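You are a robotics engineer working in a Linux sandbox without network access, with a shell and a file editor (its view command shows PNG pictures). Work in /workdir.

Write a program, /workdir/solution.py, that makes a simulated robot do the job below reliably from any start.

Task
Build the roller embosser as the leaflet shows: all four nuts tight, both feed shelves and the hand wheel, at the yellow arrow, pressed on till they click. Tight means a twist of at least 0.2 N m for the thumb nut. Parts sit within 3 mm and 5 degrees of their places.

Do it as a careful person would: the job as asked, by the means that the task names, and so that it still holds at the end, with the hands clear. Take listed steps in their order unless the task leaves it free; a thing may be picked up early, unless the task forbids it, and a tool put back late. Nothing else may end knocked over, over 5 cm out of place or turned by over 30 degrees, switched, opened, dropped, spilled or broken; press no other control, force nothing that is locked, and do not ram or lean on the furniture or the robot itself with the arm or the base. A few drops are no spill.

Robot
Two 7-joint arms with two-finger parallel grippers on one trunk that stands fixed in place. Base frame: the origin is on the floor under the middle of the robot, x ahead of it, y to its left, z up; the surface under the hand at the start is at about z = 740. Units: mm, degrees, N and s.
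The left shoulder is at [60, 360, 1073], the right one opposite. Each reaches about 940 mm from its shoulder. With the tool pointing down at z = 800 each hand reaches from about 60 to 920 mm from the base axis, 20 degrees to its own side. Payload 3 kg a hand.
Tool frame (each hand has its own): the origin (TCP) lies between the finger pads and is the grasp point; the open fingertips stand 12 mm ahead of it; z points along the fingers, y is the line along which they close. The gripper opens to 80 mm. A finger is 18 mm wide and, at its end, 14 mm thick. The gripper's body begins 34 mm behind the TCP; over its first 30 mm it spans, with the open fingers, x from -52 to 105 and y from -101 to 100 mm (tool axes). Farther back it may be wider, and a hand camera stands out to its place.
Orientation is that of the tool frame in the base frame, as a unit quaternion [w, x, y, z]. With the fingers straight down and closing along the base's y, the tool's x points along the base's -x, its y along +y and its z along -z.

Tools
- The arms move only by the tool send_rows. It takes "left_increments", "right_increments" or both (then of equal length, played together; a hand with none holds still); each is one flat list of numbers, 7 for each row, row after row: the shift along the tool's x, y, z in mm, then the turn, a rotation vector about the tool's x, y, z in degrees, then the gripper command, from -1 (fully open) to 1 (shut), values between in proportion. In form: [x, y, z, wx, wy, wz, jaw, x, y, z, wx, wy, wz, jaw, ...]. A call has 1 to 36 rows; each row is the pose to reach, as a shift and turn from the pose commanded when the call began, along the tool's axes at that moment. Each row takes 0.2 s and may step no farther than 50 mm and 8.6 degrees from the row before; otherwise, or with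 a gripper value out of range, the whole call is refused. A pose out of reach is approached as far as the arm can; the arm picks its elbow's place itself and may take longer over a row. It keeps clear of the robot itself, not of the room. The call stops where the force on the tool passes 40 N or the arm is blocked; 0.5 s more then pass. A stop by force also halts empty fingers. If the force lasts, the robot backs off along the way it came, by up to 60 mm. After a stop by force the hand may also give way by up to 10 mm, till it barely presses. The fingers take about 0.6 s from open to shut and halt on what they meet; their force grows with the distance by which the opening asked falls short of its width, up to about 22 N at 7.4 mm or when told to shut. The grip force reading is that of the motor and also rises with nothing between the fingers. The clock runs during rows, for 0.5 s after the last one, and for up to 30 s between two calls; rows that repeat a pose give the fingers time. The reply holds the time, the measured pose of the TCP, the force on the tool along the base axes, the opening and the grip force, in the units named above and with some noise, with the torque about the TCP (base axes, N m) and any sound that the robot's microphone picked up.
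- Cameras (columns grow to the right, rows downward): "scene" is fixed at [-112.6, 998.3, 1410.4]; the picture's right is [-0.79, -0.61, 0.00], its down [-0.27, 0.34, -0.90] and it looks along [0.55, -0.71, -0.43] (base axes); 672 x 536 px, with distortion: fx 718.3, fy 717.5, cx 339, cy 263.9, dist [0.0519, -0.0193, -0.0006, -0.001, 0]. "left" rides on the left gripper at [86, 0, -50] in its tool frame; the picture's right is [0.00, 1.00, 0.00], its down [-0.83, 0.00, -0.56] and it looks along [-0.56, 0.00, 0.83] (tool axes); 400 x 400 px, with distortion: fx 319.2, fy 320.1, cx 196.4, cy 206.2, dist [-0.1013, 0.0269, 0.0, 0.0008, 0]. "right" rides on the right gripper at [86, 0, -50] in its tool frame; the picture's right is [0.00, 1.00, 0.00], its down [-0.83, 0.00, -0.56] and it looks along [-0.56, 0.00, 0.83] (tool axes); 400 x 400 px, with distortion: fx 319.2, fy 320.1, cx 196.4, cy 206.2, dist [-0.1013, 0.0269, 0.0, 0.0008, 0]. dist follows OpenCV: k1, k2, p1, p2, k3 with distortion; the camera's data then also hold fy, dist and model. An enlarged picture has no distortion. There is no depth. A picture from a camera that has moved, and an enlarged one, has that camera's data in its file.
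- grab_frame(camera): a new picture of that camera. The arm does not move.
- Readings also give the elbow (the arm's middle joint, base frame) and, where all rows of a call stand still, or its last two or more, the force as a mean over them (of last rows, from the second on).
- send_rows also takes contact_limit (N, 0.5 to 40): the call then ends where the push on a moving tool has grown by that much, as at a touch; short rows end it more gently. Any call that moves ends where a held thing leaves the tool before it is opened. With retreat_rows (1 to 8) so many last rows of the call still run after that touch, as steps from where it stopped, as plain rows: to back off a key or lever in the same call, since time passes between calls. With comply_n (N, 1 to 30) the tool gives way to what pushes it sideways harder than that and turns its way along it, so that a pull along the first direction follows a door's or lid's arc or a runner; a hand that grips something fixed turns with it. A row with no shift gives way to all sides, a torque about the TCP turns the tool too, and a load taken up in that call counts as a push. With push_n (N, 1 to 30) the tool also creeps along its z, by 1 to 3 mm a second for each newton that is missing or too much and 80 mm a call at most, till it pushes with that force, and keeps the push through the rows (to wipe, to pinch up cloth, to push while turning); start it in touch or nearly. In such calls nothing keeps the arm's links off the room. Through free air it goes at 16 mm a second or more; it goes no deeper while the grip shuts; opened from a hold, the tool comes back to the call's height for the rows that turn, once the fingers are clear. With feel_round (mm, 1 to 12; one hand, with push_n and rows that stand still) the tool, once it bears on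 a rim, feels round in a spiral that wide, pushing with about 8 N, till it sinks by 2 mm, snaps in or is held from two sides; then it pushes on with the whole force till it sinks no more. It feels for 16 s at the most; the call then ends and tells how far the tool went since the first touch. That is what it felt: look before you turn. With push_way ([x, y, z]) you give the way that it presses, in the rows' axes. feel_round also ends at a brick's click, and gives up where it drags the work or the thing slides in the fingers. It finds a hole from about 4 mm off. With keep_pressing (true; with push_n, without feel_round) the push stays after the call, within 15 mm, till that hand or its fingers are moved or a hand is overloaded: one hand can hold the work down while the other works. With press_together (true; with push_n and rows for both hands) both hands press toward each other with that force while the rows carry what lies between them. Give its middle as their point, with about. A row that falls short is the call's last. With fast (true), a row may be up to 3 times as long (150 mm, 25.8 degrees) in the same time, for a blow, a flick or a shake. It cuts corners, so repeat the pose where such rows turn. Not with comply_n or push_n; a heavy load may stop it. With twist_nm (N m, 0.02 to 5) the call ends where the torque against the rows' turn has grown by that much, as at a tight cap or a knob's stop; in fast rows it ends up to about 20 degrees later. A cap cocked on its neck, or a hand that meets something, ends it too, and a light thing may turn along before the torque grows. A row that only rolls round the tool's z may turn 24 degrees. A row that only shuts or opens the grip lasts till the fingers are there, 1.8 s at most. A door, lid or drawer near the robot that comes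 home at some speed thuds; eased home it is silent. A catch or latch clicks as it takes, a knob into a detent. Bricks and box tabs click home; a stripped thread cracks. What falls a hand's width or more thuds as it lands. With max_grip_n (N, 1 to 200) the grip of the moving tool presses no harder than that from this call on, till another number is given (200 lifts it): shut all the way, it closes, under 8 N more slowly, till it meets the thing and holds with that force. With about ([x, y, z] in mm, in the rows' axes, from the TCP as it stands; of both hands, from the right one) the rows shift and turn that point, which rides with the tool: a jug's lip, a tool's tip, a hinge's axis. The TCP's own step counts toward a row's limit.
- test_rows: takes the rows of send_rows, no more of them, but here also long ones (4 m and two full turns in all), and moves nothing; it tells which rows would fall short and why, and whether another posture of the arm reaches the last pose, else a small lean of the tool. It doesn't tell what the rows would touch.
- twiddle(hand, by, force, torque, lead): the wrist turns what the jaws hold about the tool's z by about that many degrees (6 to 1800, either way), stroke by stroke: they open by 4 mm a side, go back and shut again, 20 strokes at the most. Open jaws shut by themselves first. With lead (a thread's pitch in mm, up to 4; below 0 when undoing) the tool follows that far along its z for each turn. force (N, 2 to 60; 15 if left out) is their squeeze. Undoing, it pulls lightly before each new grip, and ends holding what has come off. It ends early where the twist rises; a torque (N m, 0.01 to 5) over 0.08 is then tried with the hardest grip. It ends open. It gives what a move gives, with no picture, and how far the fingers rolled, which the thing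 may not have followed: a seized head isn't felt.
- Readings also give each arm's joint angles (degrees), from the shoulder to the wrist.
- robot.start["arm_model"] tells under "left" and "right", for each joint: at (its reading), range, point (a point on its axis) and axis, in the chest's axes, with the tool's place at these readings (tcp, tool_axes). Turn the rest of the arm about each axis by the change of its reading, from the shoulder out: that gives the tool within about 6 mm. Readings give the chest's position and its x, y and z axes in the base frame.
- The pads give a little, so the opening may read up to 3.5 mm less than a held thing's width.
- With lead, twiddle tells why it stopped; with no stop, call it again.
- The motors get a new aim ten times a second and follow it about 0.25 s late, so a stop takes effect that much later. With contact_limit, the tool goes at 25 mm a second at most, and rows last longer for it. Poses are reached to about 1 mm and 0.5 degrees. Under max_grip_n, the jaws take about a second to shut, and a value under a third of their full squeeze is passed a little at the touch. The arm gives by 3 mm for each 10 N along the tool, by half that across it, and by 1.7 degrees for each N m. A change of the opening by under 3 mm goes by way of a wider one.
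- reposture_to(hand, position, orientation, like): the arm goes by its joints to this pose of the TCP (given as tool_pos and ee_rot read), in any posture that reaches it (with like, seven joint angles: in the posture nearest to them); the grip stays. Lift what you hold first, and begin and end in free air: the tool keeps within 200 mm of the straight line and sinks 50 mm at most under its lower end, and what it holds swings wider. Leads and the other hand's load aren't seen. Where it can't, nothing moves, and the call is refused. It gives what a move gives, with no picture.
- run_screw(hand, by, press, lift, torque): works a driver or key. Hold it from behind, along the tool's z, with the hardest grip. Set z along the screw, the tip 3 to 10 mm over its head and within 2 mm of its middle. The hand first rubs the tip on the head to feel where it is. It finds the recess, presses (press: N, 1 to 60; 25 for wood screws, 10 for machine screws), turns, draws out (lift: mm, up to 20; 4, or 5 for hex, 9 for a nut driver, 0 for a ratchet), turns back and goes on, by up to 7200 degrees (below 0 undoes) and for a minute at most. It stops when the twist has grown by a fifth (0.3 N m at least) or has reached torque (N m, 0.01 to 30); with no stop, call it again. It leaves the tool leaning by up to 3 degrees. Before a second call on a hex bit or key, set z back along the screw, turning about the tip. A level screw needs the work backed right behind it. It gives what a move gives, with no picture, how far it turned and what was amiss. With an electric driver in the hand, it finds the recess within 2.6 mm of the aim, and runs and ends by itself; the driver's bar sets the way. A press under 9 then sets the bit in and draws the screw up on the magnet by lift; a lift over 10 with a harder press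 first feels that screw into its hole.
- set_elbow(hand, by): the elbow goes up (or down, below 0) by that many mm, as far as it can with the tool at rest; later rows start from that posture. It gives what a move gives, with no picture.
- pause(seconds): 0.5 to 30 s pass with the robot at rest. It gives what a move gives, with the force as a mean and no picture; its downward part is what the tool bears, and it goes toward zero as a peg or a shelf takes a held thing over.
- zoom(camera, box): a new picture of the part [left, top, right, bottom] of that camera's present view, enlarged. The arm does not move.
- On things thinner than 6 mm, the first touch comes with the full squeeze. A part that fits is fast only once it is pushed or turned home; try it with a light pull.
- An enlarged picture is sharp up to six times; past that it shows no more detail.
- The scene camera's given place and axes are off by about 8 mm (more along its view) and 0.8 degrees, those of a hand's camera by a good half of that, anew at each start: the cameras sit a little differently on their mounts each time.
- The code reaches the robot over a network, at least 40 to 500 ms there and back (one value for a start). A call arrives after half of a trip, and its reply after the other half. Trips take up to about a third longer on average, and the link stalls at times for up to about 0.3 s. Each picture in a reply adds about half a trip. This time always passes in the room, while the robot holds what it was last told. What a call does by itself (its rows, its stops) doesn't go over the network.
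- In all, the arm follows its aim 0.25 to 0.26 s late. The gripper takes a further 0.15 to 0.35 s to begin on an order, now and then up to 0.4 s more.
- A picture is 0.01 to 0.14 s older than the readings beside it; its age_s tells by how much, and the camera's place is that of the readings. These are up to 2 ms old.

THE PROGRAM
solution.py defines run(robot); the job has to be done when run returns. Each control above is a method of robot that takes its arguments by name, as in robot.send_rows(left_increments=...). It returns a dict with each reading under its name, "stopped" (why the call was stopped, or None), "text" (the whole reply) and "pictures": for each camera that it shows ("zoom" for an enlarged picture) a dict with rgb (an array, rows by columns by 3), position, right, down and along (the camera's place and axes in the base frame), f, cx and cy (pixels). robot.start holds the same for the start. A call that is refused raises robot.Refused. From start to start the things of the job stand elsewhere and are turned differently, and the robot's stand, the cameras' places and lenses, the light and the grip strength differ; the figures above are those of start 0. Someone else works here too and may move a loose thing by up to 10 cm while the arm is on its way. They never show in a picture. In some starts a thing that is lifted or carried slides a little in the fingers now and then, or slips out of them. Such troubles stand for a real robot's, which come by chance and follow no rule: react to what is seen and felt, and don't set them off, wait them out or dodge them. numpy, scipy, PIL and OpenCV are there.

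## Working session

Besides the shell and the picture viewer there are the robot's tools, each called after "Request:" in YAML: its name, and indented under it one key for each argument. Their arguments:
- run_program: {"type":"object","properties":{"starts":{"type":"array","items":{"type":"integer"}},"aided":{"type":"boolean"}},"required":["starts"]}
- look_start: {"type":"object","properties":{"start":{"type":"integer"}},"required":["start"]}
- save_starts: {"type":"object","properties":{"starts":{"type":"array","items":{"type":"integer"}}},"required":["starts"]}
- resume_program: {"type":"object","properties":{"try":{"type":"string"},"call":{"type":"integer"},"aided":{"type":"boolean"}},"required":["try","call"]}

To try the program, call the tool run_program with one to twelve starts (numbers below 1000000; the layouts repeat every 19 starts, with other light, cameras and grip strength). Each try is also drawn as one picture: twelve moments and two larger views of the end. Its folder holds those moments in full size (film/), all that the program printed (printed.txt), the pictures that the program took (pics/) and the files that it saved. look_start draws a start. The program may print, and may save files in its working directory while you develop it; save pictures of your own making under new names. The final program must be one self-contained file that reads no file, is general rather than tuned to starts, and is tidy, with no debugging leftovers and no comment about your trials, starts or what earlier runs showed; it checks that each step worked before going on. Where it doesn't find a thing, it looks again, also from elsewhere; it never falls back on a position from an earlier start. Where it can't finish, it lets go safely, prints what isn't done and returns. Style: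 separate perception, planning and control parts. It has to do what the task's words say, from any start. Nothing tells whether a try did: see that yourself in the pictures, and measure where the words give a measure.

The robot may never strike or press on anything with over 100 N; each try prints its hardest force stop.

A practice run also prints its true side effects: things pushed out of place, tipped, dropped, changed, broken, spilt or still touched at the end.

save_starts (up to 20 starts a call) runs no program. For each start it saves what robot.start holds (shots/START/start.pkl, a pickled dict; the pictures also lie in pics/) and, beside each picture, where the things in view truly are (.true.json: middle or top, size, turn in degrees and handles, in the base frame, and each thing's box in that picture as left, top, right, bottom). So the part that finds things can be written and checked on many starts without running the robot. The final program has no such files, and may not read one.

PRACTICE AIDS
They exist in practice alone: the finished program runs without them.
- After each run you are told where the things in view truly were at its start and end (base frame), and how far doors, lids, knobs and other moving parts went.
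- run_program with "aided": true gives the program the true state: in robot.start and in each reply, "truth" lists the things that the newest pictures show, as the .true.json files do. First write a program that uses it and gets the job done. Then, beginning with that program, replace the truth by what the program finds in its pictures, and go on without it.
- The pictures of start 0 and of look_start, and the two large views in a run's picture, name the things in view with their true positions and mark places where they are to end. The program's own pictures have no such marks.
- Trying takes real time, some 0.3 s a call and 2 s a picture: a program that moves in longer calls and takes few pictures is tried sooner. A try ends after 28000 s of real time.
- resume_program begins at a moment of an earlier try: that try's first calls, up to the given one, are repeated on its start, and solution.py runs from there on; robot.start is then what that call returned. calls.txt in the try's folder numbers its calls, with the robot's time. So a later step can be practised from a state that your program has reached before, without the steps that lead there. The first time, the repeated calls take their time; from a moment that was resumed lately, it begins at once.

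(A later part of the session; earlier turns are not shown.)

```bash
cd /workdir; cat src/e_planning.py
```

```text
from d_finding import *  # module

# ======================================================================
# Planning: reach, clearance, viewpoints, grasps and places to set down
# ======================================================================

DOWN = np.diag([-1.0, 1.0, -1.0])
SKYLINE = TABLE_Z + 125
STANDOFF = 45.0
POKE_GAP = 8.0
NUT_GRIP = 8.0


def facing(yaw, tilt=0.0):
    """The tool pointing down, turned by yaw, its camera lowered by tilt."""
    return turn(EZ, yaw) @ turn(EY, tilt) @ DOWN


def raised(T, rise):
    return shifted(T, rise * EZ)


def backed(tool, distance):
    return shifted(tool, -distance * tool[:3, 2])


class Reach:
    """The measures of one arm, for judging tool poses and for the ways between them."""

    UPPER_ARM, FOREARM, WRIST_OFFSET, WRIST_TO_TCP = 326.6, 392.8, 88.0, 207.0
    FOLDED = 212.0

    def __init__(self, sign):
        self.sign, self.shoulder = sign, np.array([60.0, 360.0 * sign, 1073.0])

    def posture(self, tools):
        """With the elbow up: shoulder-to-wrist distance, and the wrist's twist, bend and roll."""
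        x, z = tools[..., :3, 0], tools[..., :3, 2]
        flange = tools[..., :3, 3] - self.WRIST_TO_TCP * z - self.shoulder
        radial = unit(flange * (1, 1, 0))
        out = unit(radial - z * dot(radial, z)[..., None])
        for _ in range(3):
            wrist = flange - self.WRIST_OFFSET * out
            span = np.linalg.norm(wrist, axis=-1)
            spread = (self.FOREARM ** 2 + span ** 2 - self.UPPER_ARM ** 2) / (2 * self.FOREARM * span)
            slope = (np.arcsin(wrist[..., 2] / span) - np.arccos(spread.clip(-1, 1)) - 0.21)[..., None]
            forearm = unit(wrist * (1, 1, 0)) * np.cos(slope) + EZ * np.sin(slope)
            out = unit(forearm - z * dot(forearm, z)[..., None])
            out = out * np.where(dot(out, radial) < 0, -1, 1)[..., None]
        twist = angle(np.cross(out, z), np.cross(EZ, radial))
        bend = np.degrees(np.arctan2(dot(forearm, out), dot(forearm, z)))
        roll = self.sign * np.degrees(np.arctan2(dot(np.cross(out, x), z), -dot(out, x)))
        return span, twist, bend, (roll + 225) % 360 - 225

    def strain(self, tools):
        """How awkward tool poses are for the arm; infinite where it can't take them."""
        span, twist, bend, roll = self.posture(tools)
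        cost = (np.maximum(span - 640, 0) / 35) ** 2 + (np.maximum(320 - span, 0) / 45) ** 2
        cost = cost + (np.maximum(self.FOLDED + 25 - span, 0) / 6) ** 2
        cost = cost + (twist / 60) ** 2 + (np.maximum(25 - bend, 0) / 25) ** 2
        cost = cost + (np.abs(roll + 45) / 130) ** 4 + (np.maximum(np.abs(roll + 45) - 135, 0) / 12) ** 2
        from_other_shoulder = np.linalg.norm(tools[..., :2, 3] - self.shoulder[:2] * (1, -1), axis=-1)
        cost = cost + (np.maximum(290 - from_other_shoulder, 0) / 20) ** 2
        possible = (span < 712) & (span > 170) & (bend > -22) & (np.abs(roll + 45) < 157)
        return np.where(possible & (self.sign * tools[..., 1, 3] > -380), cost, np.inf)

    def chart(self, tool, roll=None):
        """Position, lean and yaw of a pose; the yaw is counted the way the wrist can turn."""
        lean = swing(-EZ, tool[:3, 2])
        yaw = heading(-lean.T @ tool[:3, 0])
        near = heading(tool[:3, 3] - self.shoulder) + self.sign * (self.posture(tool)[3] if roll is None else roll)
        return np.r_[tool[:3, 3], rotvec(lean), near + wrapped(yaw - near)]

    def steps(self, poses, stride, degrees=8.2, roll=None):
        """The way through a list of poses in steps of limited size. It begins
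        at the first of them, where the wrist's roll may be known."""
        way, a = [], self.chart(poses[0], roll)
        for goal in map(self.chart, poses[1:]):
            d = goal - a
            if abs(wrapped(d[6])) < 40 and np.linalg.norm(d[:2]) < 80:
                d[6] = wrapped(d[6])
            n = int(np.ceil(max(np.linalg.norm(d[:3]) / stride, (np.linalg.norm(d[3:6]) + abs(d[6])) / degrees, 1e-3)))
            for v in a + np.outer(np.arange(1, n + 1) / n, d):
                way.append(pose(v[:3], Rotation.from_rotvec(v[3:6], degrees=True).as_matrix() @ facing(v[6])))
            a = a + d
        return way


def clearance(shape, place, things, widest_margin=np.inf):
    """Room to spare between a shape and the table and things; below zero it comes too near."""
    points = apply(place, shape.cloud)
    room = points[:, 2].min() - TABLE_Z - 1.2
    low, high = points.min(0) - 25, points.max(0) + 25
    for thing in things:
        theirs = apply(thing.place, thing.shape.cloud)
        if (theirs.min(0) < high).all() and (theirs.max(0) > low).all():
            near = min(thing.shape.distance(apply(inverse(thing.place), points)),
                       shape.distance(apply(inverse(place), theirs)))
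            room = min(room, near - min(thing.margin, widest_margin))
    return room


def hand_clear(tools, opening, things):
    return all(clearance(hand_shape(round(opening)), tool, things) > 0 for tool in tools)


def lowest(shape, places):
    """The height of a shape's lowest corner, for one pose or many."""
    corners = np.vstack([s.corners for s in shape.solids])
    return (places[..., 2, :3] @ corners.T).min(-1) + places[..., 2, 3]


def aloft(tool, load=None):
    """The pose lifted, if need be, till the hand and its load pass over the machine."""
    bottom = lowest(hand_shape(80), tool)
    if load is not None:
        bottom = min(bottom, lowest(SHAPES[load[0]], tool @ load[1]))
    return raised(tool, max(0.0, SKYLINE + 14 - bottom))


def route(reach, start, goal, things, load=None):
    """Poses that lead up from the start and across to above the goal, or None.
    A load is the kind of a held part and its pose in the tool frame."""
    a, b = aloft(start, load), aloft(goal, load)
    middle = reach.steps([a, b], 20)
    middle = middle[len(middle) // 2]
    tall = [t for t in things if t.top() > SKYLINE + 4]
    least = min(reach.FOLDED + 8, reach.posture(a)[0], reach.posture(b)[0]) - 8
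    for detour in (None, (0, 0, 50), (-90, 0, 30), (90, 0, 30), (-180, 0, 60), (170, 0, 60)):
        way = [a, b] if detour is None else [a, aloft(shifted(middle, detour), load), b]
        samples = reach.steps(way, 30, 15)[:-1]
        bodies = [(hand_shape(80), T) for T in samples] + [(SHAPES[load[0]], T @ load[1]) for T in samples if load]
        if all(lowest(s, T) > SKYLINE + 4 and clearance(s, T, tall, widest_margin=8) > 0 for s, T in bodies):
            if all(least < reach.posture(T)[0] < 716 for T in samples):
                return way
    return None


def viewpoint(target, distance, yaw, tilt):
    R = facing(yaw, tilt)
    return pose(target - R @ (MOUNT[:3, 3] + distance * MOUNT[:3, 2]), R)


def viewpoints(reach, target, distance, tilt, yaw, things):
    """Tool poses from which the camera sees a target freely, as (cost, pose), the best first."""
    if yaw is None:
        yaw = heading(target - reach.shoulder) - 20 * reach.sign
    options = []
    for more, turned, lean in itertools.product((0, 40, 90), range(-180, 180, 20), (0, -15, 12, -30)):
        tool = viewpoint(target, distance + more, yaw + turned, tilt + lean)
        options.append((float(reach.strain(tool)) + more / 40 + abs(turned) / 50 + abs(lean) / 12, tool))
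    blinds = [s for s in solids_of(t for t in things if np.linalg.norm(t.middle - target) > 15)
              if s.distance(target) > 5 and s.radius > 20]
    for cost, tool in sorted((o for o in options if o[0] < np.inf), key=lambda o: o[0]):
        eye = (tool @ MOUNT)[:3, 3]
        if lowest(hand_shape(80), tool) > SKYLINE + 8 and hand_clear([tool], 80, things):
            if not any(s.hides(eye, target[None], skin=-4)[0] for s in blinds):
                yield cost, tool


def spread_views(reach, target, distance, tilt, yaw, things):
    """Viewpoints of a target whose lines of sight differ well from each other."""
    lines = []
    for _, tool in viewpoints(reach, target, distance, tilt, yaw, things):
        line = (tool @ MOUNT)[:3, 2]
        if all(angle(line, other) > 32 for other in lines):
            lines.append(line)
            yield tool


# Ways to grip: the part's axis that the fingers close along, the width there, the points
# gripped, and how far short of them the TCP stays. Parts are fitted with the first grip.
def along(axis, places, centre=ORIGIN):
    return [centre + np.asarray(axis) * p for p in places]


GRIPS = {
    "black": [(EX, 20, along(EY, (0, 14, -14), 6 * EZ), (4,)), (EY, 74, [ORIGIN], (5, 9, 13)),
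              (EZ, 36, along(EY, (15, -15)), (5,)), (EX, 20, along(EY, (29, -29), 10 * EZ), (5,))],
    "white": [(EX, 20, along(EY, (0, 14, -14), 3 * EZ), (4,)), (EY, 74, [ORIGIN], (5, 9, 13)),
              (EZ, 30, along(EY, (15, -15)), (5,)), (EX, 20, along(EY, (29, -29), 7 * EZ), (5,))],
    "red": [(EX, 20, along(EY, (0, 14, -14)), (8.3, 10.5)), (EY, 74, [ORIGIN], (8.3, 10.5, 13)),
            (EZ, 12, [ORIGIN], (5, 9)), (EX, 20, along(EY, (29, -29)), (8.3, 10.5))],
    "grey": [(EY, 30, along(EX, (0, 15, -15, 40, -40)), (1, 5))],
    "pink": [(EY, 30, along(EX, (0, 15, -15, 40, -40)), (1, 5))],
    "shelf": [(EX, 6, along(EY, (15, -15, 0), np.array((46, 0, 27))), (8,)),
              (EX, 6, [(46, 8, 0), (46, -8, 0), (46, 0, -20), (46, 8, -20), (46, -8, -20)], (0, 5)),
              (EZ, 3, along(EY, (12, -12), 19.4 * EZ), (0,)), (EY, 50, along(EX, (0, 30), 19.4 * EZ), (5,))],
    "bridge": [(EY, 14, along(EX, (0, 18, -18), 14 * EZ), (6,)), (EZ, 8, along(EY, (22, -22)), (0,)),
               (EY, 74, [ORIGIN], (7,))],
    "nut": [(EY, 25.5, [2 * EZ], (5, 8, 12)), (EZ, 16, [ORIGIN], (4, 11)),
            *((turn(EX, askew) @ EY, 29, [ORIGIN], (6, 12)) for askew in (22, -22, 55, -55))],
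    "wheel": [(EY, 54, [ORIGIN], (0, 6, 9)), (EX, 18, [ORIGIN], (8,))],
}
# How far the tool may lean from the vertical when a part is fitted, and how far it had best.
FITTING_LEANS = {"black": (21, 0), "white": (21, 0), "red": (21, 0), "grey": (26, 0), "pink": (26, 0),
                 "shelf": (11, 0), "bridge": (16, 0), "nut": (26, 0), "wheel": (46, 25)}
# How high over its seat a part is lined up, and from how high it may slide home by itself.
HOVER = {"black": 118, "white": 82, "red": 52, "grey": 36, "pink": 36, "shelf": 42, "bridge": 40, "nut": 30}
SLIDE = {"black": 84, "white": 48, "red": 18, "bridge": 6}


class Grasps:
    """All the ways to hold one kind of part, as tool poses in the part's frame."""

    def __init__(self, kind):
        self.kind = kind
        rows = []
        for n, (axis, width, points, shorts) in enumerate(GRIPS[kind]):
            for (i, point), (j, short) in itertools.product(enumerate(points), enumerate(shorts)):
                for z, y in itertools.product(ring(ORIGIN, axis, 1, 72), (axis, -axis)):
                    tool = pose(point - short * z, np.column_stack([np.cross(y, z), y, z]))
                    end_in_view = kind not in ("grey", "pink") or point @ tool[:3, 0] > -1
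                    cost = 0.8 * n + 0.4 * min(i, 3) + 0.6 * j + (width > 70)
                    rows.append((tool, width, n == 0 and end_in_view, cost))
        self.tools, self.widths, self.usual, self.costs = map(np.array, zip(*rows))
        axis = EX if kind == "wheel" else EZ
        turns = {"pink": [0], "nut": range(0, 360, 15), "wheel": range(0, 360, 15)}.get(kind, [0, 180])
        self.symmetries = np.array([pose(R=turn(axis, a)) for a in turns])

    def leans(self, places):
        """How far the tool leans from the vertical, for each pose of the part and each grasp."""
        return np.degrees(np.arccos((-places[:, 2, :3] @ self.tools[:, :3, 2].T).clip(-1, 1)))

    @functools.cache
    def possible(self, n):
        """Whether the fingers, just short of shut, and the hand keep off the rest of the part."""
        hand, part = hand_shape(round(self.widths[n] + 4)), SHAPES[self.kind]
        return min(hand.distance(apply(inverse(self.tools[n]), part.cloud)),
                   part.distance(apply(self.tools[n], hand.cloud))) > 0.4


GRASPS = {kind: Grasps(kind) for kind in KIT}


class Transfer:
    """One arm takes a thing, whose pose counts as start, and brings it to the pose end."""

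    def __init__(self, reach, thing, start, end, grasp, width, opening):
        self.reach, self.thing, self.start, self.end = reach, thing, start, end
        self.grasp, self.width, self.opening = grasp, width, opening

    @property
    def load(self):
        return self.thing.kind, inverse(self.grasp)

    def way(self, tool, things):
        """All the poses that the tool passes from its present one on, or None."""
        take, leave = self.start @ self.grasp, self.end @ self.grasp
        before = backed(take, STANDOFF)
        there = route(self.reach, tool, before, things)
        onward = route(self.reach, take, leave, [t for t in things if t is not self.thing], self.load)
        return there and onward and [*there, before, take, *onward, leave]

    def resembles(self, other):
        a, b = self.start @ self.grasp, other.start @ other.grasp
        return self.reach is other.reach and np.linalg.norm(a[:3, 3] - b[:3, 3]) < 10 and gap(a, b)[1] < 14

    def holds(self, width):
        """Whether shut fingers that are this far apart have the thing between them."""
        least = 12 if self.thing.kind == "nut" and self.width > 26 else self.width - 4.5
        return max(least, 0.8) < width < self.width + 2.5


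def lean_of(tools):
    return angle(tools[..., :3, 2], -EZ)


def opening_for(take, width, things, thing):
    """The widest opening with which the hand gets to a grasp and up again, or None."""
    way = [backed(take, d) for d in (0, 15, 30, STANDOFF)]
    way += [raised(T, rise) for T in (take, way[-1]) for rise in (20, 50, 90)]
    for opening in dict.fromkeys(min(80, width + more) for more in (18, 12, 8)):
        if hand_clear(way, opening, things) and clearance(hand_shape(round(opening)), take, [thing]) > -1.5:
            return opening
    return None


def effort(reach, tools):
    """The strain of tool poses and of those above them; infinite where the hand would meet the table."""
    high = tools.copy()
    high[:, 2, 3] = np.maximum(high[:, 2, 3], SKYLINE + 45)
    strain = np.maximum(reach.strain(tools), reach.strain(high))
    return np.where(lowest(hand_shape(40), tools) > TABLE_Z + 1.2, strain, np.inf)


def cheapest(reach, places, grasp, costs):
    """Those of a part's poses in which an arm holds it most easily by a grasp, as (cost, index)."""
    live = np.flatnonzero(np.isfinite(costs))
    totals = costs[live] + effort(reach, places[live] @ grasp)
    return [(totals[k], live[k]) for k in np.argsort(totals)[:12] if totals[k] < np.inf]


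def transfers(thing, ends, end_costs, reaches, things, fitting):
    """Ways to bring a thing to one of the poses in ends, the easiest first, and few that are much alike."""
    kind, grasps = thing.kind, GRASPS[thing.kind]
    starts = thing.place @ grasps.symmetries
    most, best = FITTING_LEANS[kind] if fitting else (56, 0)
    take_leans, leave_leans = grasps.leans(starts), grasps.leans(ends)
    take_costs = np.where(take_leans < 56, grasps.costs + (take_leans / 22) ** 2, np.inf)
    leave_costs = np.where((leave_leans < most) & (grasps.usual | (not fitting)),
                           end_costs[:, None] + ((leave_leans - best) / (8 if fitting else 22)) ** 2, np.inf)

    @functools.cache
    def opening(n, i):
        return opening_for(starts[i] @ grasps.tools[n], grasps.widths[n], things, Thing(kind, starts[i]))

    @functools.cache
    def can_leave(n, j):
        tool = raised(ends[j] @ grasps.tools[n], SLIDE.get(kind, 0) * fitting)
        way = [raised(tool, rise) for rise in (0, 15, 40, 80)]
        way += [backed(tool, d) for d in (15, STANDOFF)] if kind != "wheel" or not fitting else []
        return hand_clear(way, min(80, grasps.widths[n] + 9), things)

    # A grasp waits in the queue at its lowest possible cost till its poses are worth working out.
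    bounds = take_costs.min(0) + leave_costs.min(0)
    queue = sorted((bounds[n], n, arm, ()) for n in np.flatnonzero(bounds < np.inf) for arm in range(len(reaches)))
    given = []
    while queue and opening.cache_info().misses + can_leave.cache_info().misses < 2500:
        _, n, arm, pair = heapq.heappop(queue)
        reach, grasp = reaches[arm], grasps.tools[n]
        if pair:
            i, j = pair
            if opening(n, i):
                plan = Transfer(reach, thing, starts[i], ends[j], grasp, grasps.widths[n], opening(n, i))
                if sum(map(plan.resembles, given)) < 3 and can_leave(n, j):
                    given.append(plan)
                    yield plan
        elif (firsts := cheapest(reach, starts, grasp, take_costs[:, n])) and grasps.possible(n):
            for (a, i), (b, j) in itertools.product(firsts, cheapest(reach, ends, grasp, leave_costs[:, n])):
                heapq.heappush(queue, (a + b, n, arm, (i, j)))


def fittings(scene, thing, reaches):
    """Ways to bring a thing straight to one of its free seats."""
    yaws = range(0, 360, 30) if thing.kind == "nut" else [0]
    ends = np.array([scene.base @ seat @ pose(R=turn(EZ, a)) for seat in scene.free_seats(thing.kind) for a in yaws])
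    return transfers(thing, ends, np.zeros(len(ends)), reaches, scene.things(without=thing), fitting=True)


def free_spots(scene, thing, radius):
    """Level places on the table or a board with room around them, as (cost, point)."""
    others = scene.things(without=thing)
    grid = np.mgrid[300:800:15, -450:480:15, TABLE_Z + 4:TABLE_Z + 5].reshape(3, -1).T.astype(float)
    grid = grid[scene.inset(grid) > radius + 15]
    room = np.full(len(grid), 130.0)
    for other in others + scene.cradles:
        local = np.abs(apply(inverse(other.place), grid))
        if other.kind == "board":
            outside = (local[:, :2] - (155, 125)).max(1)
            room[np.abs(outside) < radius + 8] = 0
            grid[outside < 0, 2] = TABLE_Z + BOARD_THICKNESS + 4
        else:
            cloud = apply(other.place, other.shape.cloud)
            apart = np.linalg.norm(grid[:, None, :2] - cloud[::4, :2], axis=2).min(1)
            apart[other.shape.solids[0].distance(apply(inverse(other.place), grid)) < 0] = 0
            room = np.minimum(room, apart - radius - 0.4 * min(cloud[:, 2].max() - TABLE_Z, 100))
    spots = []
    while len(spots) < 8 and room.max() > 8:
        i = room.argmax()
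        spots.append((40 / (room[i] + 10), grid[i] - 4 * EZ))
        room[np.linalg.norm(grid - grid[i], axis=1) < 70] = 0
    return spots


def resting_poses(scene, thing, up):
    """Poses, and their costs, in which a thing can be set down with one axis of its own upward."""
    shape, level = thing.shape, swing(up, EZ)
    radius = np.linalg.norm((shape.cloud @ level.T)[:, :2], axis=1).max()
    ends, costs = [], []
    for (cost, spot), yaw in itertools.product(free_spots(scene, thing, radius), range(0, 360, 30)):
        for axis, askew in [(EX, 0)] + list(itertools.product((EX, EY), (7, -7, 14, -14))):
            end = pose(spot, turn(EZ, yaw) @ turn(axis, askew) @ level)
            ends.append(raised(end, spot[2] - lowest(shape, end)))
            costs.append(cost + abs(askew) / 4)
    return np.array(ends).reshape(-1, 4, 4), np.array(costs)


def stagings(scene, thing, reaches, righting=True):
    """Ways to set a thing down elsewhere: the usual way up if that can be done, else
    a quarter turn nearer to that, else as it lies but with more room around it."""
    usual = RESTS[thing.kind][0][0]
    steady = [up for up, _ in RESTS[thing.kind] if np.abs(up).max() == 1]
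    steady += [-up for up in steady if abs(up[2]) == 0 and thing.kind not in ("nut", "wheel")]
    present = min(steady, key=lambda up: angle(up, thing.place[2, :3]))
    ups = [present]
    if righting:
        nearer = [up for up in steady if 1 < angle(up, usual) < angle(thing.place[2, :3], usual) - 45]
        ups = [usual] + nearer[:2] + ([present] if angle(present, usual) > 1 else [])
    for up in ups:
        ends, costs = resting_poses(scene, thing, up)
        if len(ends):
            costs += np.linalg.norm(ends[:, :2, 3] - scene.base[:2, 3], axis=1) / 400
            yield from itertools.islice(transfers(thing, ends, costs, reaches, scene.things(without=thing), False), 18)


def inward_step(scene, plan, tool):
    """Poses that bring a part, just picked up near the table's front edge, to a free spot farther in."""
    if scene.inset(tool[:3, 3] - 70 * EX) > 0:
        return []
    things, first, (kind, held) = scene.things() + scene.cradles, raised(tool, 8), plan.load
    for distance, yaw in itertools.product((80, 50), (0, 30, -30, 55, -55)):
        last = shifted(first, turn(EZ, yaw) @ EX * distance)
        samples = plan.reach.steps([first, last, aloft(last, plan.load)], 15)
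        if all(clearance(SHAPES[kind], T @ held, things) > 3 for T in samples) and hand_clear(samples, plan.width, things):
            if route(plan.reach, last, plan.end @ plan.grasp, scene.things(), plan.load):
                return [first, last]
    return []


def refuge(scene, plan):
    """Where to leave a held part that can't be fitted: where it came from, if it stood
    firmly there, else the handiest free spot."""
    if plan.start[2, 2] > 0.98 and not scene.lies_on_machine(plan.thing):
        return plan.start
    ends, costs = resting_poses(scene, plan.thing, RESTS[plan.thing.kind][0][0])
    options = cheapest(plan.reach, ends, plan.grasp, costs + (lean_of(ends @ plan.grasp) / 22) ** 2)
    free = (ends[j] for _, j in options if hand_clear([ends[j] @ plan.grasp], plan.opening, scene.things()))
    return next(free, plan.start)


def blockers(scene, thing, reaches):
    """The neighbours whose removal may let the fingers get at a thing, the surest first."""
    def helps(gone):
        rest = copy.copy(scene)
        rest.loose = [t for t in scene.loose if t not in gone]
        return next(itertools.chain(fittings(rest, thing, reaches), stagings(rest, thing, reaches)), None) is not None

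    near = scene.neighbours(thing, 140)
    if helps(near):
        yield from (other for other in near if helps([other]))
        yield from near


def slides(scene, thing, reaches):
    """Level shifts that take a thing over free table to where hand and arm have more room, the best first."""
    if scene.lies_on_machine(thing) or thing.bottom() > TABLE_Z + BOARD_THICKNESS + 5:
        return []
    others = scene.things(without=thing)
    tall = np.vstack([apply(t.place, t.shape.cloud) for t in others])
    tall = tall[tall[:, 2] > TABLE_Z + 25] - thing.middle

    def headroom(shift):
        from_shoulders = [np.linalg.norm((thing.middle + shift - reach.shoulder)[:2]) for reach in reaches]
        return min(np.linalg.norm((tall - shift)[:, :2], axis=1).min(), min(from_shoulders) - 200, 75)

    def leeway(shift):
        return clearance(thing.shape, shifted(thing.place, shift + 4 * EZ), others + scene.cradles, widest_margin=0)

    shifts = np.vstack([ring(ORIGIN, EZ, length, 24, heading(scene.base[:3, 0])) for length in (45, 65, 90)])
    shifts = [s for s in shifts if headroom(s) > headroom(ORIGIN) + 6 and scene.inset(thing.middle + s) > 20]
    shifts = [s for s in shifts if min(map(leeway, np.linspace(s / 8, s, 6))) > min(leeway(ORIGIN), 0) - 1.5]
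    return sorted(shifts, key=lambda s: np.linalg.norm(s) / 8 - headroom(s))


def shoves(scene, thing, reaches, shift):
    """Poses of the open hand in which one fingertip stands just behind a thing, to push it by a shift."""
    way, things, others = unit(shift), scene.things(), scene.things(without=thing)
    side, spots = np.cross(EZ, way), apply(thing.place, thing.shape.cloud) - thing.middle
    fingertips = [hand_shape(80).solids[n].corners for n in (0, 3)]
    shares, tilts, tools = (0, 0.35, -0.35, 0.7, -0.7), (0, -15, 15, -30, 27, -48), []
    for share, tilt, yaw, fingertip in itertools.product(shares, tilts, range(0, 360, 90), fingertips):
        R = facing(heading(way) + yaw, tilt)
        tip, aside = fingertip @ R.T, share * np.abs(spots @ side).max()
        rear = (spots @ way)[np.abs(spots @ side - aside) < 14].min()
        across = way * (rear - POKE_GAP - (tip @ way).max()) + side * (aside - tip.mean(0) @ side)
        tools.append(pose((*(thing.middle + across)[:2], max(thing.bottom(), TABLE_Z) + 3 - tip[:, 2].min()), R))

    def usable(tool):
        end = shifted(tool, shift + POKE_GAP * way)
        onward = [between(tool, end, share) for share in (0.25, 0.5, 0.75)] + [raised(end, rise) for rise in (0, 30, 70)]
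        return hand_clear([raised(tool, rise) for rise in (0, 20, 50, 90)], 80, things) and hand_clear(onward, 80, others)

    return easiest(reaches, tools, usable)


def release_height(kind, seated, opening, things):
    """How far above its seated pose the tool has to let go of a part, lest the hand meet the machine."""
    most = SLIDE.get(kind, 0)
    return next((rise for rise in range(0, most, 2) if hand_clear([raised(seated, rise - 3)], opening, things)), most)


def easiest(reaches, tools, usable):
    """Pairs of an arm and one of the tool poses that it can take, the easiest first."""
    options = [(float(max(reach.strain(T), reach.strain(aloft(T)))) + n / 200, reach, T)
               for reach in reaches for n, T in enumerate(tools)]
    for cost, reach, tool in sorted(options, key=lambda o: o[0]):
        if cost < np.inf and usable(tool):
            yield reach, tool


def nut_grips(reaches, place, things):
    tools = [pose(place[:3, 3] + NUT_GRIP * EZ, facing(yaw)) for yaw in range(0, 360, 20)]
    return easiest(reaches, tools, lambda tool: hand_clear([tool], 40, things))


def roller_grips(reaches, place, things):
    tools = [pose(apply(place, (x, 0, 3)), facing(heading(place[:3, 0]) + yaw, tilt))
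             for tilt, x, yaw in itertools.product((0, -15, 15), (0, 20, -20), (0, 180))]
    return easiest(reaches, tools, lambda tool: hand_clear([raised(tool, rise) for rise in (0, 25, 50)], 42, things))


def pokes(reaches, point, way, things):
    """Tool poses in which the shut fingertips stand just short of a point, to press it along a direction."""
    tip = box((-9.5, 9.5), (-14, 14), (11, 12)).corners
    tools = []
    for lean, yaw in [(0, a) for a in range(0, 360, 10)] if way[2] < -0.5 else itertools.product((25, 35), (0, 180)):
        R = turn(np.cross(way, EZ), lean) @ facing(heading(way) + yaw) if lean else facing(yaw)
        depth = tip @ R.T @ way
        tools.append(pose(point - POKE_GAP * way - R @ tip[depth > depth.max() - 0.3].mean(0), R))

    def usable(tool):
        ahead = POKE_GAP + 2 if way[2] < -0.5 else 3
        return hand_clear([tool, shifted(tool, ahead * way), raised(tool, 25), raised(tool, 50)], 0, things)

    return easiest(reaches, tools, usable)
```

```bash
cd /workdir; cat src/f_control.py src/z_debug.py
```

```text
from e_planning import *  # module

# ======================================================================
# Control: one arm's moves, touches and pictures
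# ======================================================================


class Setback(Exception):
    """A step did not work, but it can be tried again."""


class Dropped(Setback):
    """The part has left the fingers."""


class Unfinished(Exception):
    """The job can't go on."""


class Arm:
    """Keeps track of the pose last commanded (aim) beside the pose measured (tool)."""

    ROWS = 21
    REST_POSTURE = [-24, -25, 0, 140, 0, 65, -24]

    def __init__(self, robot, side):
        self.robot, self.side = robot, side
        self.reach = Reach(1 if side == "left" else -1)
        self.camera = Camera()
        self.clicks = 0
        self.opening, self.strength = 80.0, 0.0
        self.parked = False
        self._read(robot.start)
        self.aim = self.tool

    def _read(self, reply):
        w, x, y, z = reply[self.side + "_ee_rot"]
        self.tool = pose(reply[self.side + "_tool_pos"], Rotation.from_quat([x, y, z, w]).as_matrix())
        self.force = np.array(reply[self.side + "_wrist_force"], float)
        self.width, self.squeeze = reply[self.side + "_width"], reply[self.side + "_grip_force"]
        self.roll = reply[self.side + "_joint angles"][-1]
        self.stopped, self.text = reply.get("stopped"), reply.get("text", "")
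        self.clicks += bool(re.search(r"heard:.*(snap|click)", self.text))

    @property
    def loaded(self):
        return self.opening == 0 and self.width > 1.5

    def _rows(self, poses):
        numbers, last = [], ORIGIN
        for T in inverse(self.aim) @ np.array(poses):
            short = rotvec(T[:3, :3])
            last = min(short, short - 360 * unit(short), key=lambda v: np.linalg.norm(v - last))
            numbers += [*T[:3, 3], *last, 1 - self.opening / 40]
        return {self.side + "_increments": [float(v) for v in numbers]}

    def _send(self, poses, **options):
        self.parked = False
        self._read(self.robot.send_rows(**self._rows(poses), **options))
        gave_way = self.stopped or "comply_n" in options or "push_n" in options
        self.aim = self.tool if gave_way else poses[-1]
        if self.stopped and "left the tool" in self.stopped:
            self.opening = min(80.0, self.width + 24)
            self._read(self.robot.send_rows(**self._rows([self.aim] * 3)))
            raise Dropped("it slipped out of the fingers")

    def go(self, *goals, stride=45, rest=0, **options):
        """Moves through the goals. Tells whether a touch or a block stopped it."""
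        way = self.reach.steps([self.aim, *goals], stride, roll=self.roll)
        way += way[-1:] * rest
        for first in range(0, len(way), self.ROWS):
            self._send(way[first:first + self.ROWS], **options)
            if self.stopped:
                return True
            distance, degrees = gap(self.aim, self.tool)
            if distance > 25 or degrees > 10:
                self.settle()
                raise Setback("the arm fell short of its way")
        return False

    def move(self, *goals, **options):
        """A move that is meant to meet nothing."""
        if self.go(*goals, **options):
            raise Setback("the hand met something on its way")

    def settle(self):
        """Waits till the tool is still, and brings the aim into line with where that is."""
        for _ in range(4):
            before = self.tool
            self._send([self.aim])
            if gap(before, self.tool)[0] < 0.3:
                break
        distance, degrees = gap(self.aim, self.tool)
        self.aim = between(self.aim, self.tool, 0.3 if distance < 1.5 and degrees < 1.2 else 1.0)

    def arrive(self, *goals, within=1.5, **options):
        """Moves through the goals and comes to rest at the last one."""
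        for way in (goals, goals[-1:], goals[-1:]):
            self.move(*way, rest=2, **options)
            self.settle()
            distance, degrees = gap(self.tool, goals[-1])
            if distance < within and degrees < within:
                return
        if distance > within + 3 or degrees > within + 2:
            raise Setback("the arm can't reach its place")

    def can_follow(self, poses):
        way = self.reach.steps([self.aim, *poses], 400, 50, self.roll)
        try:
            return "fall short" not in self.robot.test_rows(**self._rows(way))["text"]
        except self.robot.Refused:
            return False

    def grip(self, opening):
        self.opening = float(opening)
        self._send([self.aim])

    def push(self, way, distance, force, stride=2.0, **options):
        """Goes along a direction till the push has grown by force. Tells whether it has."""
        return self.go(shifted(self.aim, way * distance), stride=stride, contact_limit=float(force), **options)

    def feel(self, way, force, radius):
        """Feels round for a hole while pushing along a direction."""
        self._send([self.aim] * 36, push_n=force, feel_round=radius, push_way=(way @ self.aim[:3, :3]).tolist())

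    def twiddle(self, degrees, torque):
        """Screws down what is between the fingers, stroke by stroke. Tells whether the twist rose to a torque."""
        self._read(self.robot.twiddle(hand=self.side, by=degrees, force=20, torque=torque, lead=2))
        self.aim, self.opening, reason = self.tool, max(self.width, 39.0), self.stopped
        if self.width < 35:
            self.grip(self.opening)
        if reason and not re.search(r"torque asked|at about [\d.]+ N m", reason):
            raise Setback("the turning was stopped")
        return bool(reason)

    def twist(self, degrees, step, **options):
        """One clockwise stroke with the hardest grip, after which the fingers open again.
        Tells whether a limit on the torque ended it."""
        opening = self.opening
        try:
            self.grip(0)
            self.strength = self.squeeze
            self._send([self.aim @ pose(R=turn(EZ, a)) for a in range(step, degrees + 1, step)], **options)
            return "torque" in (self.stopped or "")
        finally:
            self.grip(opening)

    def look(self, target=None, size=None):
        """A picture from the hand's camera; with a size in mm, enlarged to that much round a target."""
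        if size is None:
            data = self.robot.grab_frame(camera=self.side)["pictures"][self.side]
        else:
            x, y, depth = apply(inverse(self.tool @ MOUNT @ self.camera.error), target)
            lens = self.robot.start["pictures"][self.side]
            half = min(lens["f"] * size / depth / 2, 195)
            u, v = np.clip(np.array([x, y]) * lens["f"] / depth + (lens["cx"], lens["cy"]), half, 399 - half)
            corners = [int(c) for c in (u - half, v - half, u + half, v + half)]
            data = self.robot.zoom(camera=self.side, box=corners)["pictures"]["zoom"]
        return Picture(data, self.camera, self.width)

    def park(self):
        """Goes up and out to its own side, and there takes a posture with the elbow up."""
        if self.parked:
            return
        place = pose((400, 600 * self.reach.sign, 1080), DOWN)
        high = aloft(self.aim)
        try:
            self.go(high)
            self.go(raised(high, max(0, 980 - high[2, 3])), place)
        except Setback:
            pass
        self._read(self.robot.reposture_to(hand=self.side, position=place[:3, 3].tolist(),
                                           orientation=[0, 0, 1, 0], like=self.REST_POSTURE))
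        self.aim = self.tool
        self.settle()
        self.parked = True


# ---------------- debugging harness (not part of the final program) ----------------
import pickle, time, traceback, builtins
_LOG, _REC, _S = open("log.txt", "w"), open("rec.pkl", "wb"), dict(clock=0, n=0, truth=[], t0=time.time(), out=[])
def log(*a):
    _LOG.write(f"[{_S['clock']:.0f}] " + " ".join(str(x) for x in a) + "\n"); _LOG.flush()
def print(*a):
    log("PRINT", *a); s = " ".join(map(str, a))
    if not s.endswith(": fitted"): _S["out"].append(f"{_S['clock']:.0f} {s}"[:150])
def rec(tag, **k):
    pickle.dump(dict(tag=tag, clock=_S["clock"], **k), _REC); _REC.flush()
def r1(x): return np.round(np.asarray(x, float), 1).tolist()
def show(T): return f"{r1(T[:3,3])} y{heading(T[:3,0]):.1f} t{angle(T[:3,2],EZ):.1f}"
def dif(A, B, frame=np.eye(4)):
    x = offset(A, B); return f"{r1(x[:3] @ frame[:3,:3])}{r1(np.degrees(x[3:] @ frame[:3,:3]))}"
KN = {'embosser': 'base', 'black': 'black', 'white': 'white', 'red': 'red', 'grey': 'grey', 'pink': 'pink', 'cream': 'shelf', 'bridge': 'bridge', 'thumb': 'nut', 'hand': 'wheel'}
def tru(kind, p):
    c = [t for t in _S["truth"] if (KN.get(t["name"].split()[0]) == kind or kind in t["name"]) and "centre" in t]
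    if not c: return ""
    t = min(c, key=lambda t: np.linalg.norm(np.array(t["centre"]) - p)); return f"TRUE{t['centre']} y{t.get('yaw')} t{t.get('tilt')}"
def ids(ps): return [p.n for p in ps]
def things(ts): return [(t.kind, t.place, t.score) for t in ts]
class _Robot:
    def __init__(s, r): s._r, s.start, s.Refused = r, r.start, r.Refused
    def __getattr__(s, name):
        def call(**k):
            try: r = getattr(s._r, name)(**k)
            except s.Refused as e: log("REFUSED", name, str(e)[:300]); raise
            _S["clock"] = r.get("clock", _S["clock"])
            if name in ("grab_frame", "zoom"): _S["truth"] = r.get("truth", []); _S["n"] += 1; return r
            h = k.get("hand") or ("left" if "left_increments" in k else "right")
            if name == "test_rows":
                if "fall short" in r["text"]: log("  test", h, r["text"].replace("\n", " ")[22:140])
                return r
            o = {a: (round(b, 1) if isinstance(b, float) else b) for a, b in k.items() if "incr" not in a and a not in ("hand", "position", "orientation", "like", "push_way")}
            rows = k.get(h + "_increments", [])
            extra = " | ".join(l for l in r["text"].split("\n") if not l.startswith(("left", "right", "chest", "clock", "stop")))
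            log("   ", name[:4], h[0], len(rows) // 7, o or "", r[h + "_tool_pos"], "F", r[h + "_wrist_force"], "w", r[h + "_width"], f"g{r[h + '_grip_force']} T{r[h + '_torque'][2]}" if name == "twiddle" or "twist_nm" in k else "", "j", [int(j) for j in r[h + "_joint angles"]] if len(rows) != 7 else "", "STOP " + re.sub(r"stopped in | \(\w+ hand\)|; the commanded pose.*|the force on the tool | by as much as was asked", "", r["stopped"])[:130] if r.get("stopped") else "", extra[-120:])
            return r
        return call
_pinit = Picture.__init__
def _pi(s, data, camera, opening):
    _pinit(s, data, camera, opening); s.n = _S["n"]
    rec("pic", n=s.n, meta={k: v for k, v in data.items() if k != "rgb"}, opening=opening, cam=id(camera), error=camera.error, cast=camera.cast, truth=_S["truth"])
Picture.__init__ = _pi
def wrap(owner, name, after):
    f = owner[name] if isinstance(owner, dict) else getattr(owner, name)
    def g(*a, **k):
        t = time.time(); pre = getattr(a[0], "base", None); r = f(*a, **k); _S["dt"], _S["pre"] = round(time.time() - t), pre
        try: after(r, *a, **k)
        except Exception: log(traceback.format_exc())
        return r
    owner.__setitem__(name, g) if isinstance(owner, dict) else setattr(owner, name, g)
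_G = globals()
def _cal(r, sightings, base):
    cams = list(dict.fromkeys(p.camera for p, _ in sightings))
    log("CAL", len(sightings), show(r[0]), round(r[1], 2), tru("base", r[0][:3, 3]), [dif(np.eye(4), c.error) for c in cams]); rec("cal", base=r[0], cams={id(c): (c.error, c.cast) for c in cams}, pics=ids(p for p, _ in sightings))
wrap(_G, "calibrate", _cal)
def _find(r, wanted, pictures, low, high, others, *a, **k):
    log("FIND", f"{_S['dt']}s", wanted, ids(pictures), "; ".join(f"{t.kind} {t.score:.2f} {t.middle.round().astype(int).tolist()} t{angle(t.place[:3,2],EZ):.0f}" for t in r)); rec("find", wanted=wanted, pics=ids(pictures), low=low, high=high, others=things(others), found=things(r))
wrap(_G, "find", _find)
def _again(r, thing, pictures, others):
    log("AGAIN", thing.kind, f"{_S['dt']}s", ids(pictures), r and f"{r.score:.2f} {show(r.place)} d{dif(thing.place, r.place)}", tru(thing.kind, thing.middle)); rec("again", kind=thing.kind, old=thing.place, place=r and r.place, score=r and r.score, pics=ids(pictures), others=things(others))
wrap(_G, "find_again", _again)
def _conf(r, thing, pictures, latest, others):
    log("CONF", latest.n, None if r is None else dif(thing.place, r), tru(thing.kind, thing.middle)); rec("conf", kind=thing.kind, old=thing.place, place=r, pics=[latest.n], others=things(others))
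wrap(_G, "confirmed", _conf)
def _held(r, kind, expected, tool, picture, margin):
    log("HELD", kind, picture.n, round(r[1], 2), dif(expected, r[0], tool), show(r[0]), tru(kind, r[0][:3, 3])); rec("held", kind=kind, old=expected, place=r[0], score=r[1], tool=tool, pics=[picture.n], others=[])
wrap(_G, "held_pose", _held)
def _track(r, scene, pictures, held=()):
    others = scene.machine()[1:] + list(held) + scene.loose
    log("BASE", ids(pictures), r, round(quality(SHAPES["base"], scene.base, pictures, solids_of(others)), 2), dif(_S["pre"], scene.base), show(scene.base), tru("base", scene.base[:3, 3])); rec("base", kind="base", place=scene.base, old=_S["pre"], pics=ids(pictures), others=things(others))
wrap(Scene, "track_base", _track)
def _seat(r, scene, kind, seat, pictures):
    log("SEAT", kind, ids(pictures), round(r.score, 2), dif(scene.base @ seat, r.place, scene.base), show(r.place), tru(kind, r.middle)); rec("seat", kind=kind, place=r.place, old=scene.base @ seat, score=r.score, pics=ids(pictures), others=things(scene.things()))
wrap(_G, "part_at_seat", _seat)
def _work(r, b, plans):
    log("PLAN", f"{_S['dt']}s", r and f"{r.thing.kind} arm{r.reach.sign} w{r.width}/{r.opening} lean {lean_of(r.start @ r.grasp):.0f}>{lean_of(r.end @ r.grasp):.0f} to {show(r.end)} grasp{r1(r.grasp[:3,3])}")
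    if r is None: rec("noplan", base=b.scene.base, fitted=b.scene.fitted, furniture=things(b.scene.furniture), loose=things(b.scene.loose), cradles=things(b.scene.cradles))
wrap(Builder, "workable", _work)
_run = run
def run(robot):
    try: _run(_Robot(robot))
    except Exception: _S["out"].append(traceback.format_exc()[-900:]); log(traceback.format_exc())
    builtins.print("\n".join(_S["out"][-8:]), f"| {_S['clock']:.0f}s sim, {time.time() - _S['t0']:.0f}s real, {_S['n']} pics")
```

```bash
cd /workdir; sed -n 1,340p src/g_job.py
```

```text
from f_control import *  # module

# ======================================================================
# The job
# ======================================================================

NAMES = {"black": "black foot block", "grey": "grey roller", "white": "white bearing block",
         "pink": "pink roller", "shelf": "feed shelf", "red": "red pressure block",
         "bridge": "bridge plate", "nut": "thumb nut", "wheel": "hand wheel"}
TABLE = ((230, -560), (950, 560))
SURVEY = {"left": [(400, 380), (640, 400), (800, 270), (720, 60), (420, 110)],
          "right": [(400, -430), (420, -170), (640, -170), (800, -200), (680, -440)]}
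ATTEMPTS = 12
# Closer than this over its seat, a part is on its posts or in its notches or slots.
ENGAGED = {"black": 99, "white": 63, "red": 33, "grey": 3, "pink": 3, "shelf": 5.5, "bridge": 21, "nut": 12}
# On their way down, these blocks pass close by the end of a roller, and can come to rest on its rim.
ROLLER_BESIDE = {"white": "grey", "red": "pink"}
THREAD_LENGTH, THREAD_PITCH = 8.2, 1.25
SEATING_TORQUE = 0.12
# The twist that a tight nut has to withstand, attempt by attempt; weak fingers can't exert the first.
PROOF_TORQUES = (0.3, 0.3, 0.27, 0.25, 0.23)
WEAK_GRIP = 27.0
CARRYING_STRIDE = 24


class Hands:
    """Both arms, of which one works at a time while the other is parked."""

    def __init__(self, robot, scene):
        self.arms = [Arm(robot, "left"), Arm(robot, "right")]
        self.reaches = [arm.reach for arm in self.arms]
        self.scene = scene

    @property
    def clicks(self):
        return sum(arm.clicks for arm in self.arms)

    def of(self, reach):
        return self.arms[self.reaches.index(reach)]

    def use(self, arm):
        for other in self.arms:
            if other is not arm:
                other.park()
        return arm

    def park(self):
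        for arm in self.arms:
            arm.park()

    def way(self, arm, goal, load=None):
        way = route(arm.reach, arm.aim, goal, self.scene.things(), load)
        if way is None:
            raise Setback("there is no free way")
        return way

    def passable(self, arm, goal, descend=False):
        """A way for the empty hand to above a goal, from its rest posture if need be; or None."""
        while True:
            way = route(arm.reach, arm.aim, goal, self.scene.things())
            if way is not None and arm.can_follow(way + [goal] * descend):
                return way
            if arm.parked:
                return None
            arm.park()

    def come_down(self, options, opening):
        """Brings a hand down to the first of the options (pairs of reach and pose) that it can get to."""
        for reach, tool in itertools.islice(options, 10):
            arm = self.of(reach)
            if (way := self.passable(arm, tool, descend=True)) is not None:
                arm.opening = float(opening)
                arm.arrive(*way)
                arm.arrive(tool, stride=8, contact_limit=8)
                return arm
        raise Setback("the fingers can't get there")

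    def handiest(self, target, distance):
        """The arm that sees a point most easily."""
        def trouble(arm):
            options = viewpoints(arm.reach, target, distance, 0, None, self.scene.things())
            return next(options, (np.inf,))[0] + 0.5 * arm.parked - arm.reach.sign * target[1] / 200

        return self.use(min(self.arms, key=trouble))

    def views(self, arm, target, distance, count=1, tilt=0, yaw=None, size=None):
        """Pictures of a point from different sides, as many of them as can be had."""
        pictures = []
        for tool in spread_views(arm.reach, target, distance, tilt, yaw, self.scene.things()):
            way = self.passable(arm, tool)
            if way is not None:
                arm.opening = 80.0
                arm.arrive(*way, within=8)
                pictures.append(arm.look(target, size))
            if len(pictures) == count:
                break
        return pictures


class Lookout:
    """Keeps the scene up to date by looking."""

    def __init__(self, hands, scene):
        self.hands, self.scene = hands, scene
        self.surveys = 0
        self.mistakes = []
        self.base_in_doubt = False

    def survey(self):
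        """Pictures of the whole table, each time from somewhat other places."""
        turned, shift = (0, 50, -50)[self.surveys % 3], (0, 60, -40, 110)[self.surveys % 4]
        self.surveys += 1
        pictures = []
        for arm in self.hands.arms:
            self.hands.use(arm)
            for x, y in SURVEY[arm.side]:
                target = np.array([x, y + shift * arm.reach.sign, TABLE_Z])
                pictures += self.hands.views(arm, target, 430, tilt=20, yaw=turned)
        return pictures

    def get_bearings(self):
        """Finds the base, calibrates the cameras on it, and finds everything else."""
        for _ in range(3):
            pictures = self.survey()
            for arm in self.hands.arms:
                arm.camera.balance([p for p in pictures if p.camera is arm.camera])
            if self.calibrate_on_base(pictures):
                break
        else:
            raise Unfinished("the base was not found")
        self.scene.furniture = find({"leaflet": 1, "board": 2}, pictures, *TABLE, self.scene.things())
        self.take_stock(pictures)
        self.scene.mark_table()

    def calibrate_on_base(self, pictures):
        sightings = sight_base(pictures, (300, -350), (750, 300))
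        if not sightings:
            return False
        far, near, middle = [], [], levelled(sightings[0][1])[:3, 3]
        for arm in self.hands.arms[::-1]:
            self.hands.use(arm)
            far += self.hands.views(arm, middle + 40 * EZ, 300, count=4, tilt=5)
            near += self.hands.views(arm, middle + 70 * EZ, 170, count=3)
        sightings = sight_base(far, middle - 45, middle + 45)
        if len({p.camera for p, _ in sightings}) < 2:
            return False
        base = calibrate(sightings, levelled(sightings[0][1]))[0]
        fits = [(p, *fit(SHAPES["base"], base, [p], stiffness(2, 0.5))) for p in far + near]
        sightings = [(p, T) for p, T, score in fits if score > 0.5]
        if any(sum(p.camera is arm.camera for p, _ in sightings) < 3 for arm in self.hands.arms):
            return False
        base, score = calibrate(sightings, levelled(base))
        self.scene.base = base if score > 0.5 else None
        return score > 0.5

    def check_base(self):
        """Makes sure of where the base stands if that is in doubt, and searches for it if it has been shifted."""
        if not self.base_in_doubt:
            return
        above = self.scene.base[:3, 3] + (POST_TOP + 5) * EZ
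        arm = self.hands.handiest(above, 170)
        for distance in (170, 300):
            pictures = self.hands.views(arm, above, distance, count=2, tilt=15)
            if pictures and (self.scene.track_base(pictures) or self.scene.locate_base(pictures)):
                self.base_in_doubt = False
                return self.hands.park()
        raise Setback("the base doesn't show where it was")

    def take_stock(self, pictures):
        self.scene.loose = []
        self.scene.loose = find(self.scene.wanted(), pictures, *TABLE, self.scene.things(),
                                mistakes=self.mistakes)

    def seek(self, kind, point):
        """Looks round a point for a part that was last seen or lost there."""
        point = np.array([*point[:2], TABLE_Z])
        pictures = self.hands.views(self.hands.handiest(point, 380), point, 380, count=3, tilt=12)
        near_machine = np.linalg.norm(point - self.scene.base[:3, 3]) < 220
        found = find({kind: 1}, pictures, point - 190, point + 190, self.scene.things(),
                     100 if near_machine else 40, self.mistakes)
        self.scene.loose += found
        return found

    def choose(self, kind):
        """The loose part of a kind that lies on the machine, or else promises least trouble."""
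        def rank(thing):
            trouble = thing.troubles + angle(thing.place[:3, 2], EZ) / 60 - thing.score
            return not self.scene.lies_on_machine(thing), trouble

        for _ in range(3):
            known = [t for t in self.scene.loose if t.kind == kind]
            if known:
                return min(known, key=rank)
            self.take_stock(self.survey())
        raise Unfinished(f"no further {NAMES[kind]} was found")

    def inspect(self, thing):
        """Finds from close by how a loose part lies. Gives the pictures."""
        scene, middle = self.scene, thing.middle
        arm = self.hands.handiest(middle, 230)
        pictures = self.hands.views(arm, middle, 230, count=2, size=125 if thing.kind == "nut" else None)
        scene.loose.remove(thing)
        found = find_again(thing, pictures, scene.things())
        unmoved = found is not None and thing.score > CLEAR and gap(found.place, thing.place)[0] < 4
        if found is None or found.score < (PLAUSIBLE if unmoved else CONVINCING):
            self.mistakes += [thing] * (thing.score < CONVINCING)
            self.seek(thing.kind, middle)
            raise Setback("it is not where it was seen")
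        thing.put(found.place, found.score)
        scene.loose.append(thing)
        scene.refresh(pictures, thing)
        return pictures

    def fitted_part(self, arm, kind, seat):
        """Looks at a seat, from more sides if need be. Gives the part as found on or above it, or None."""
        scene, target = self.scene, apply(self.scene.base, seat[:3, 3])
        pictures = [] if arm.parked else [arm.look()]
        for more in (0, 2) if pictures else (3,):
            pictures += self.hands.views(arm, target, 190, count=more) if more else []
            if not scene.track_base(pictures, [Thing(kind, scene.base @ seat)]) and more:
                scene.locate_base(pictures)
            part = part_at_seat(scene, kind, seat, pictures)
            if part.score > CONVINCING + 0.05 and is_seated(part, scene.base @ seat):
                break
        return part if part.score > CONVINCING - 0.07 else None


class Builder:
    """Takes the steps of the leaflet in their order."""

    def __init__(self, robot):
        self.robot = robot
        self.scene = Scene()
        self.hands = Hands(robot, self.scene)
        self.lookout = Lookout(self.hands, self.scene)
        self.tried = []
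        self.seats_tried = set()
        self.earlier_clicks = 0
        self.tight_nuts = 0

    def build(self):
        self.hands.park()
        self.persist("finding the kit", self.lookout.get_bearings)
        for kind, count in KIT.items():
            for _ in range(count):
                self.persist(NAMES[kind], self.fit_next, kind)
                print(f"{NAMES[kind]}: fitted")
            for seat in SEATS[kind] if kind == "nut" else ():
                self.persist(NAMES[kind], self.tighten, pose(seat), iter(PROOF_TORQUES))
                self.tight_nuts += 1
        self.hands.park()

    def persist(self, what, step, *arguments):
        for _ in range(ATTEMPTS):
            try:
                return step(*arguments)
            except (Setback, self.robot.Refused) as setback:
                print(f"{what}: {setback}")
                if any(arm.loaded for arm in self.hands.arms):
                    raise Unfinished(f"{what}: it could not be put down") from setback
                self.hands.park()
        raise Unfinished(f"{what}: it did not work in {ATTEMPTS} attempts")

    def fit_next(self, kind):
        self.hands.park()
        self.lookout.check_base()
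        for seat in self.scene.free_seats(kind):
            if self.scene.misses(kind) and tuple(seat[:3, 3].round()) in self.seats_tried:
                arm = self.hands.handiest(apply(self.scene.base, seat[:3, 3]), 190)
                part = self.lookout.fitted_part(arm, kind, seat)
                if part is not None and part.score > CONVINCING:
                    return self.finish(arm, kind, seat)
        for stray in [t for t in self.scene.loose if t.kind != kind and self.scene.lies_on_machine(t)]:
            self.clear_away(stray)
        thing = self.lookout.choose(kind)
        for _ in range(4):
            self.hands.park()
            thing.troubles += 1
            pictures = self.lookout.inspect(thing)
            plan = self.workable(fittings(self.scene, thing, self.hands.reaches))
            if plan is not None:
                return self.fit(plan, pictures)
            plan = self.staging(thing)
            if plan is not None:
                print(f"{NAMES[kind]}: setting it down elsewhere for a better grip")
                self.set_aside(plan, pictures)
            elif self.tried or not any(map(self.clear_away, blockers(self.scene, thing, self.hands.reaches))):
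                self.tried.clear()
                self.shove(thing)
        raise Setback("no grip for fitting it was found")

    def workable(self, plans):
        """The first of the plans that has not been tried before and that its arm can follow."""
        fresh = (plan for plan in plans if not any(map(plan.resembles, self.tried)))
        for plan in itertools.islice(fresh, 54):
            arm = self.hands.use(self.hands.of(plan.reach))
            way = plan.way(arm.aim, self.scene.things())
            if way is not None and arm.can_follow(way):
                return plan
        return None

    def staging(self, thing):
        """A plan for setting a part down elsewhere; only if need be does it pass close by the leaflet."""
        scenes = (self.scene, self.scene.cramped())
        return self.workable(plan for scene in scenes for plan in stagings(scene, thing, self.hands.reaches))

    def clear_away(self, thing):
        """Moves a loose part that is in the way. Tells whether that could be done."""
        if next(stagings(self.scene, thing, self.hands.reaches), None) is None:
            return False
        pictures = self.lookout.inspect(thing)
        plan = self.staging(thing)
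        if plan is not None:
            print(f"{NAMES[thing.kind]}: moving it out of the way")
            self.set_aside(plan, pictures)
        return plan is not None

    def shove(self, thing):
        """Pushes a part that the fingers can't get round out into the open."""
        self.hands.park()
        scene = self.scene.cramped()
        for shift in slides(scene, thing, self.hands.reaches):
            options = list(itertools.islice(shoves(scene, thing, self.hands.reaches, shift), 4))
            if options:
                break
        else:
            raise Setback("the fingers can't get at it")
        print(f"{NAMES[thing.kind]}: pushing it out into the open")
        self.lookout.base_in_doubt = True
        arm = self.hands.come_down(options, 80)
        way, behind = unit(shift), arm.tool[:3, 3]
        arm.push(way, POKE_GAP + np.linalg.norm(shift), 5, stride=4)
        thing.put(shifted(thing.place, max(0, (arm.tool[:3, 3] - behind) @ way - POKE_GAP) * way), thing.score)
        arm.go(shifted(arm.aim, -3 * way))
        arm.arrive(aloft(arm.aim), within=3)
        self.lookout.check_base()

    # ---- Taking and setting down ----

    def take(self, plan, pictures):
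```

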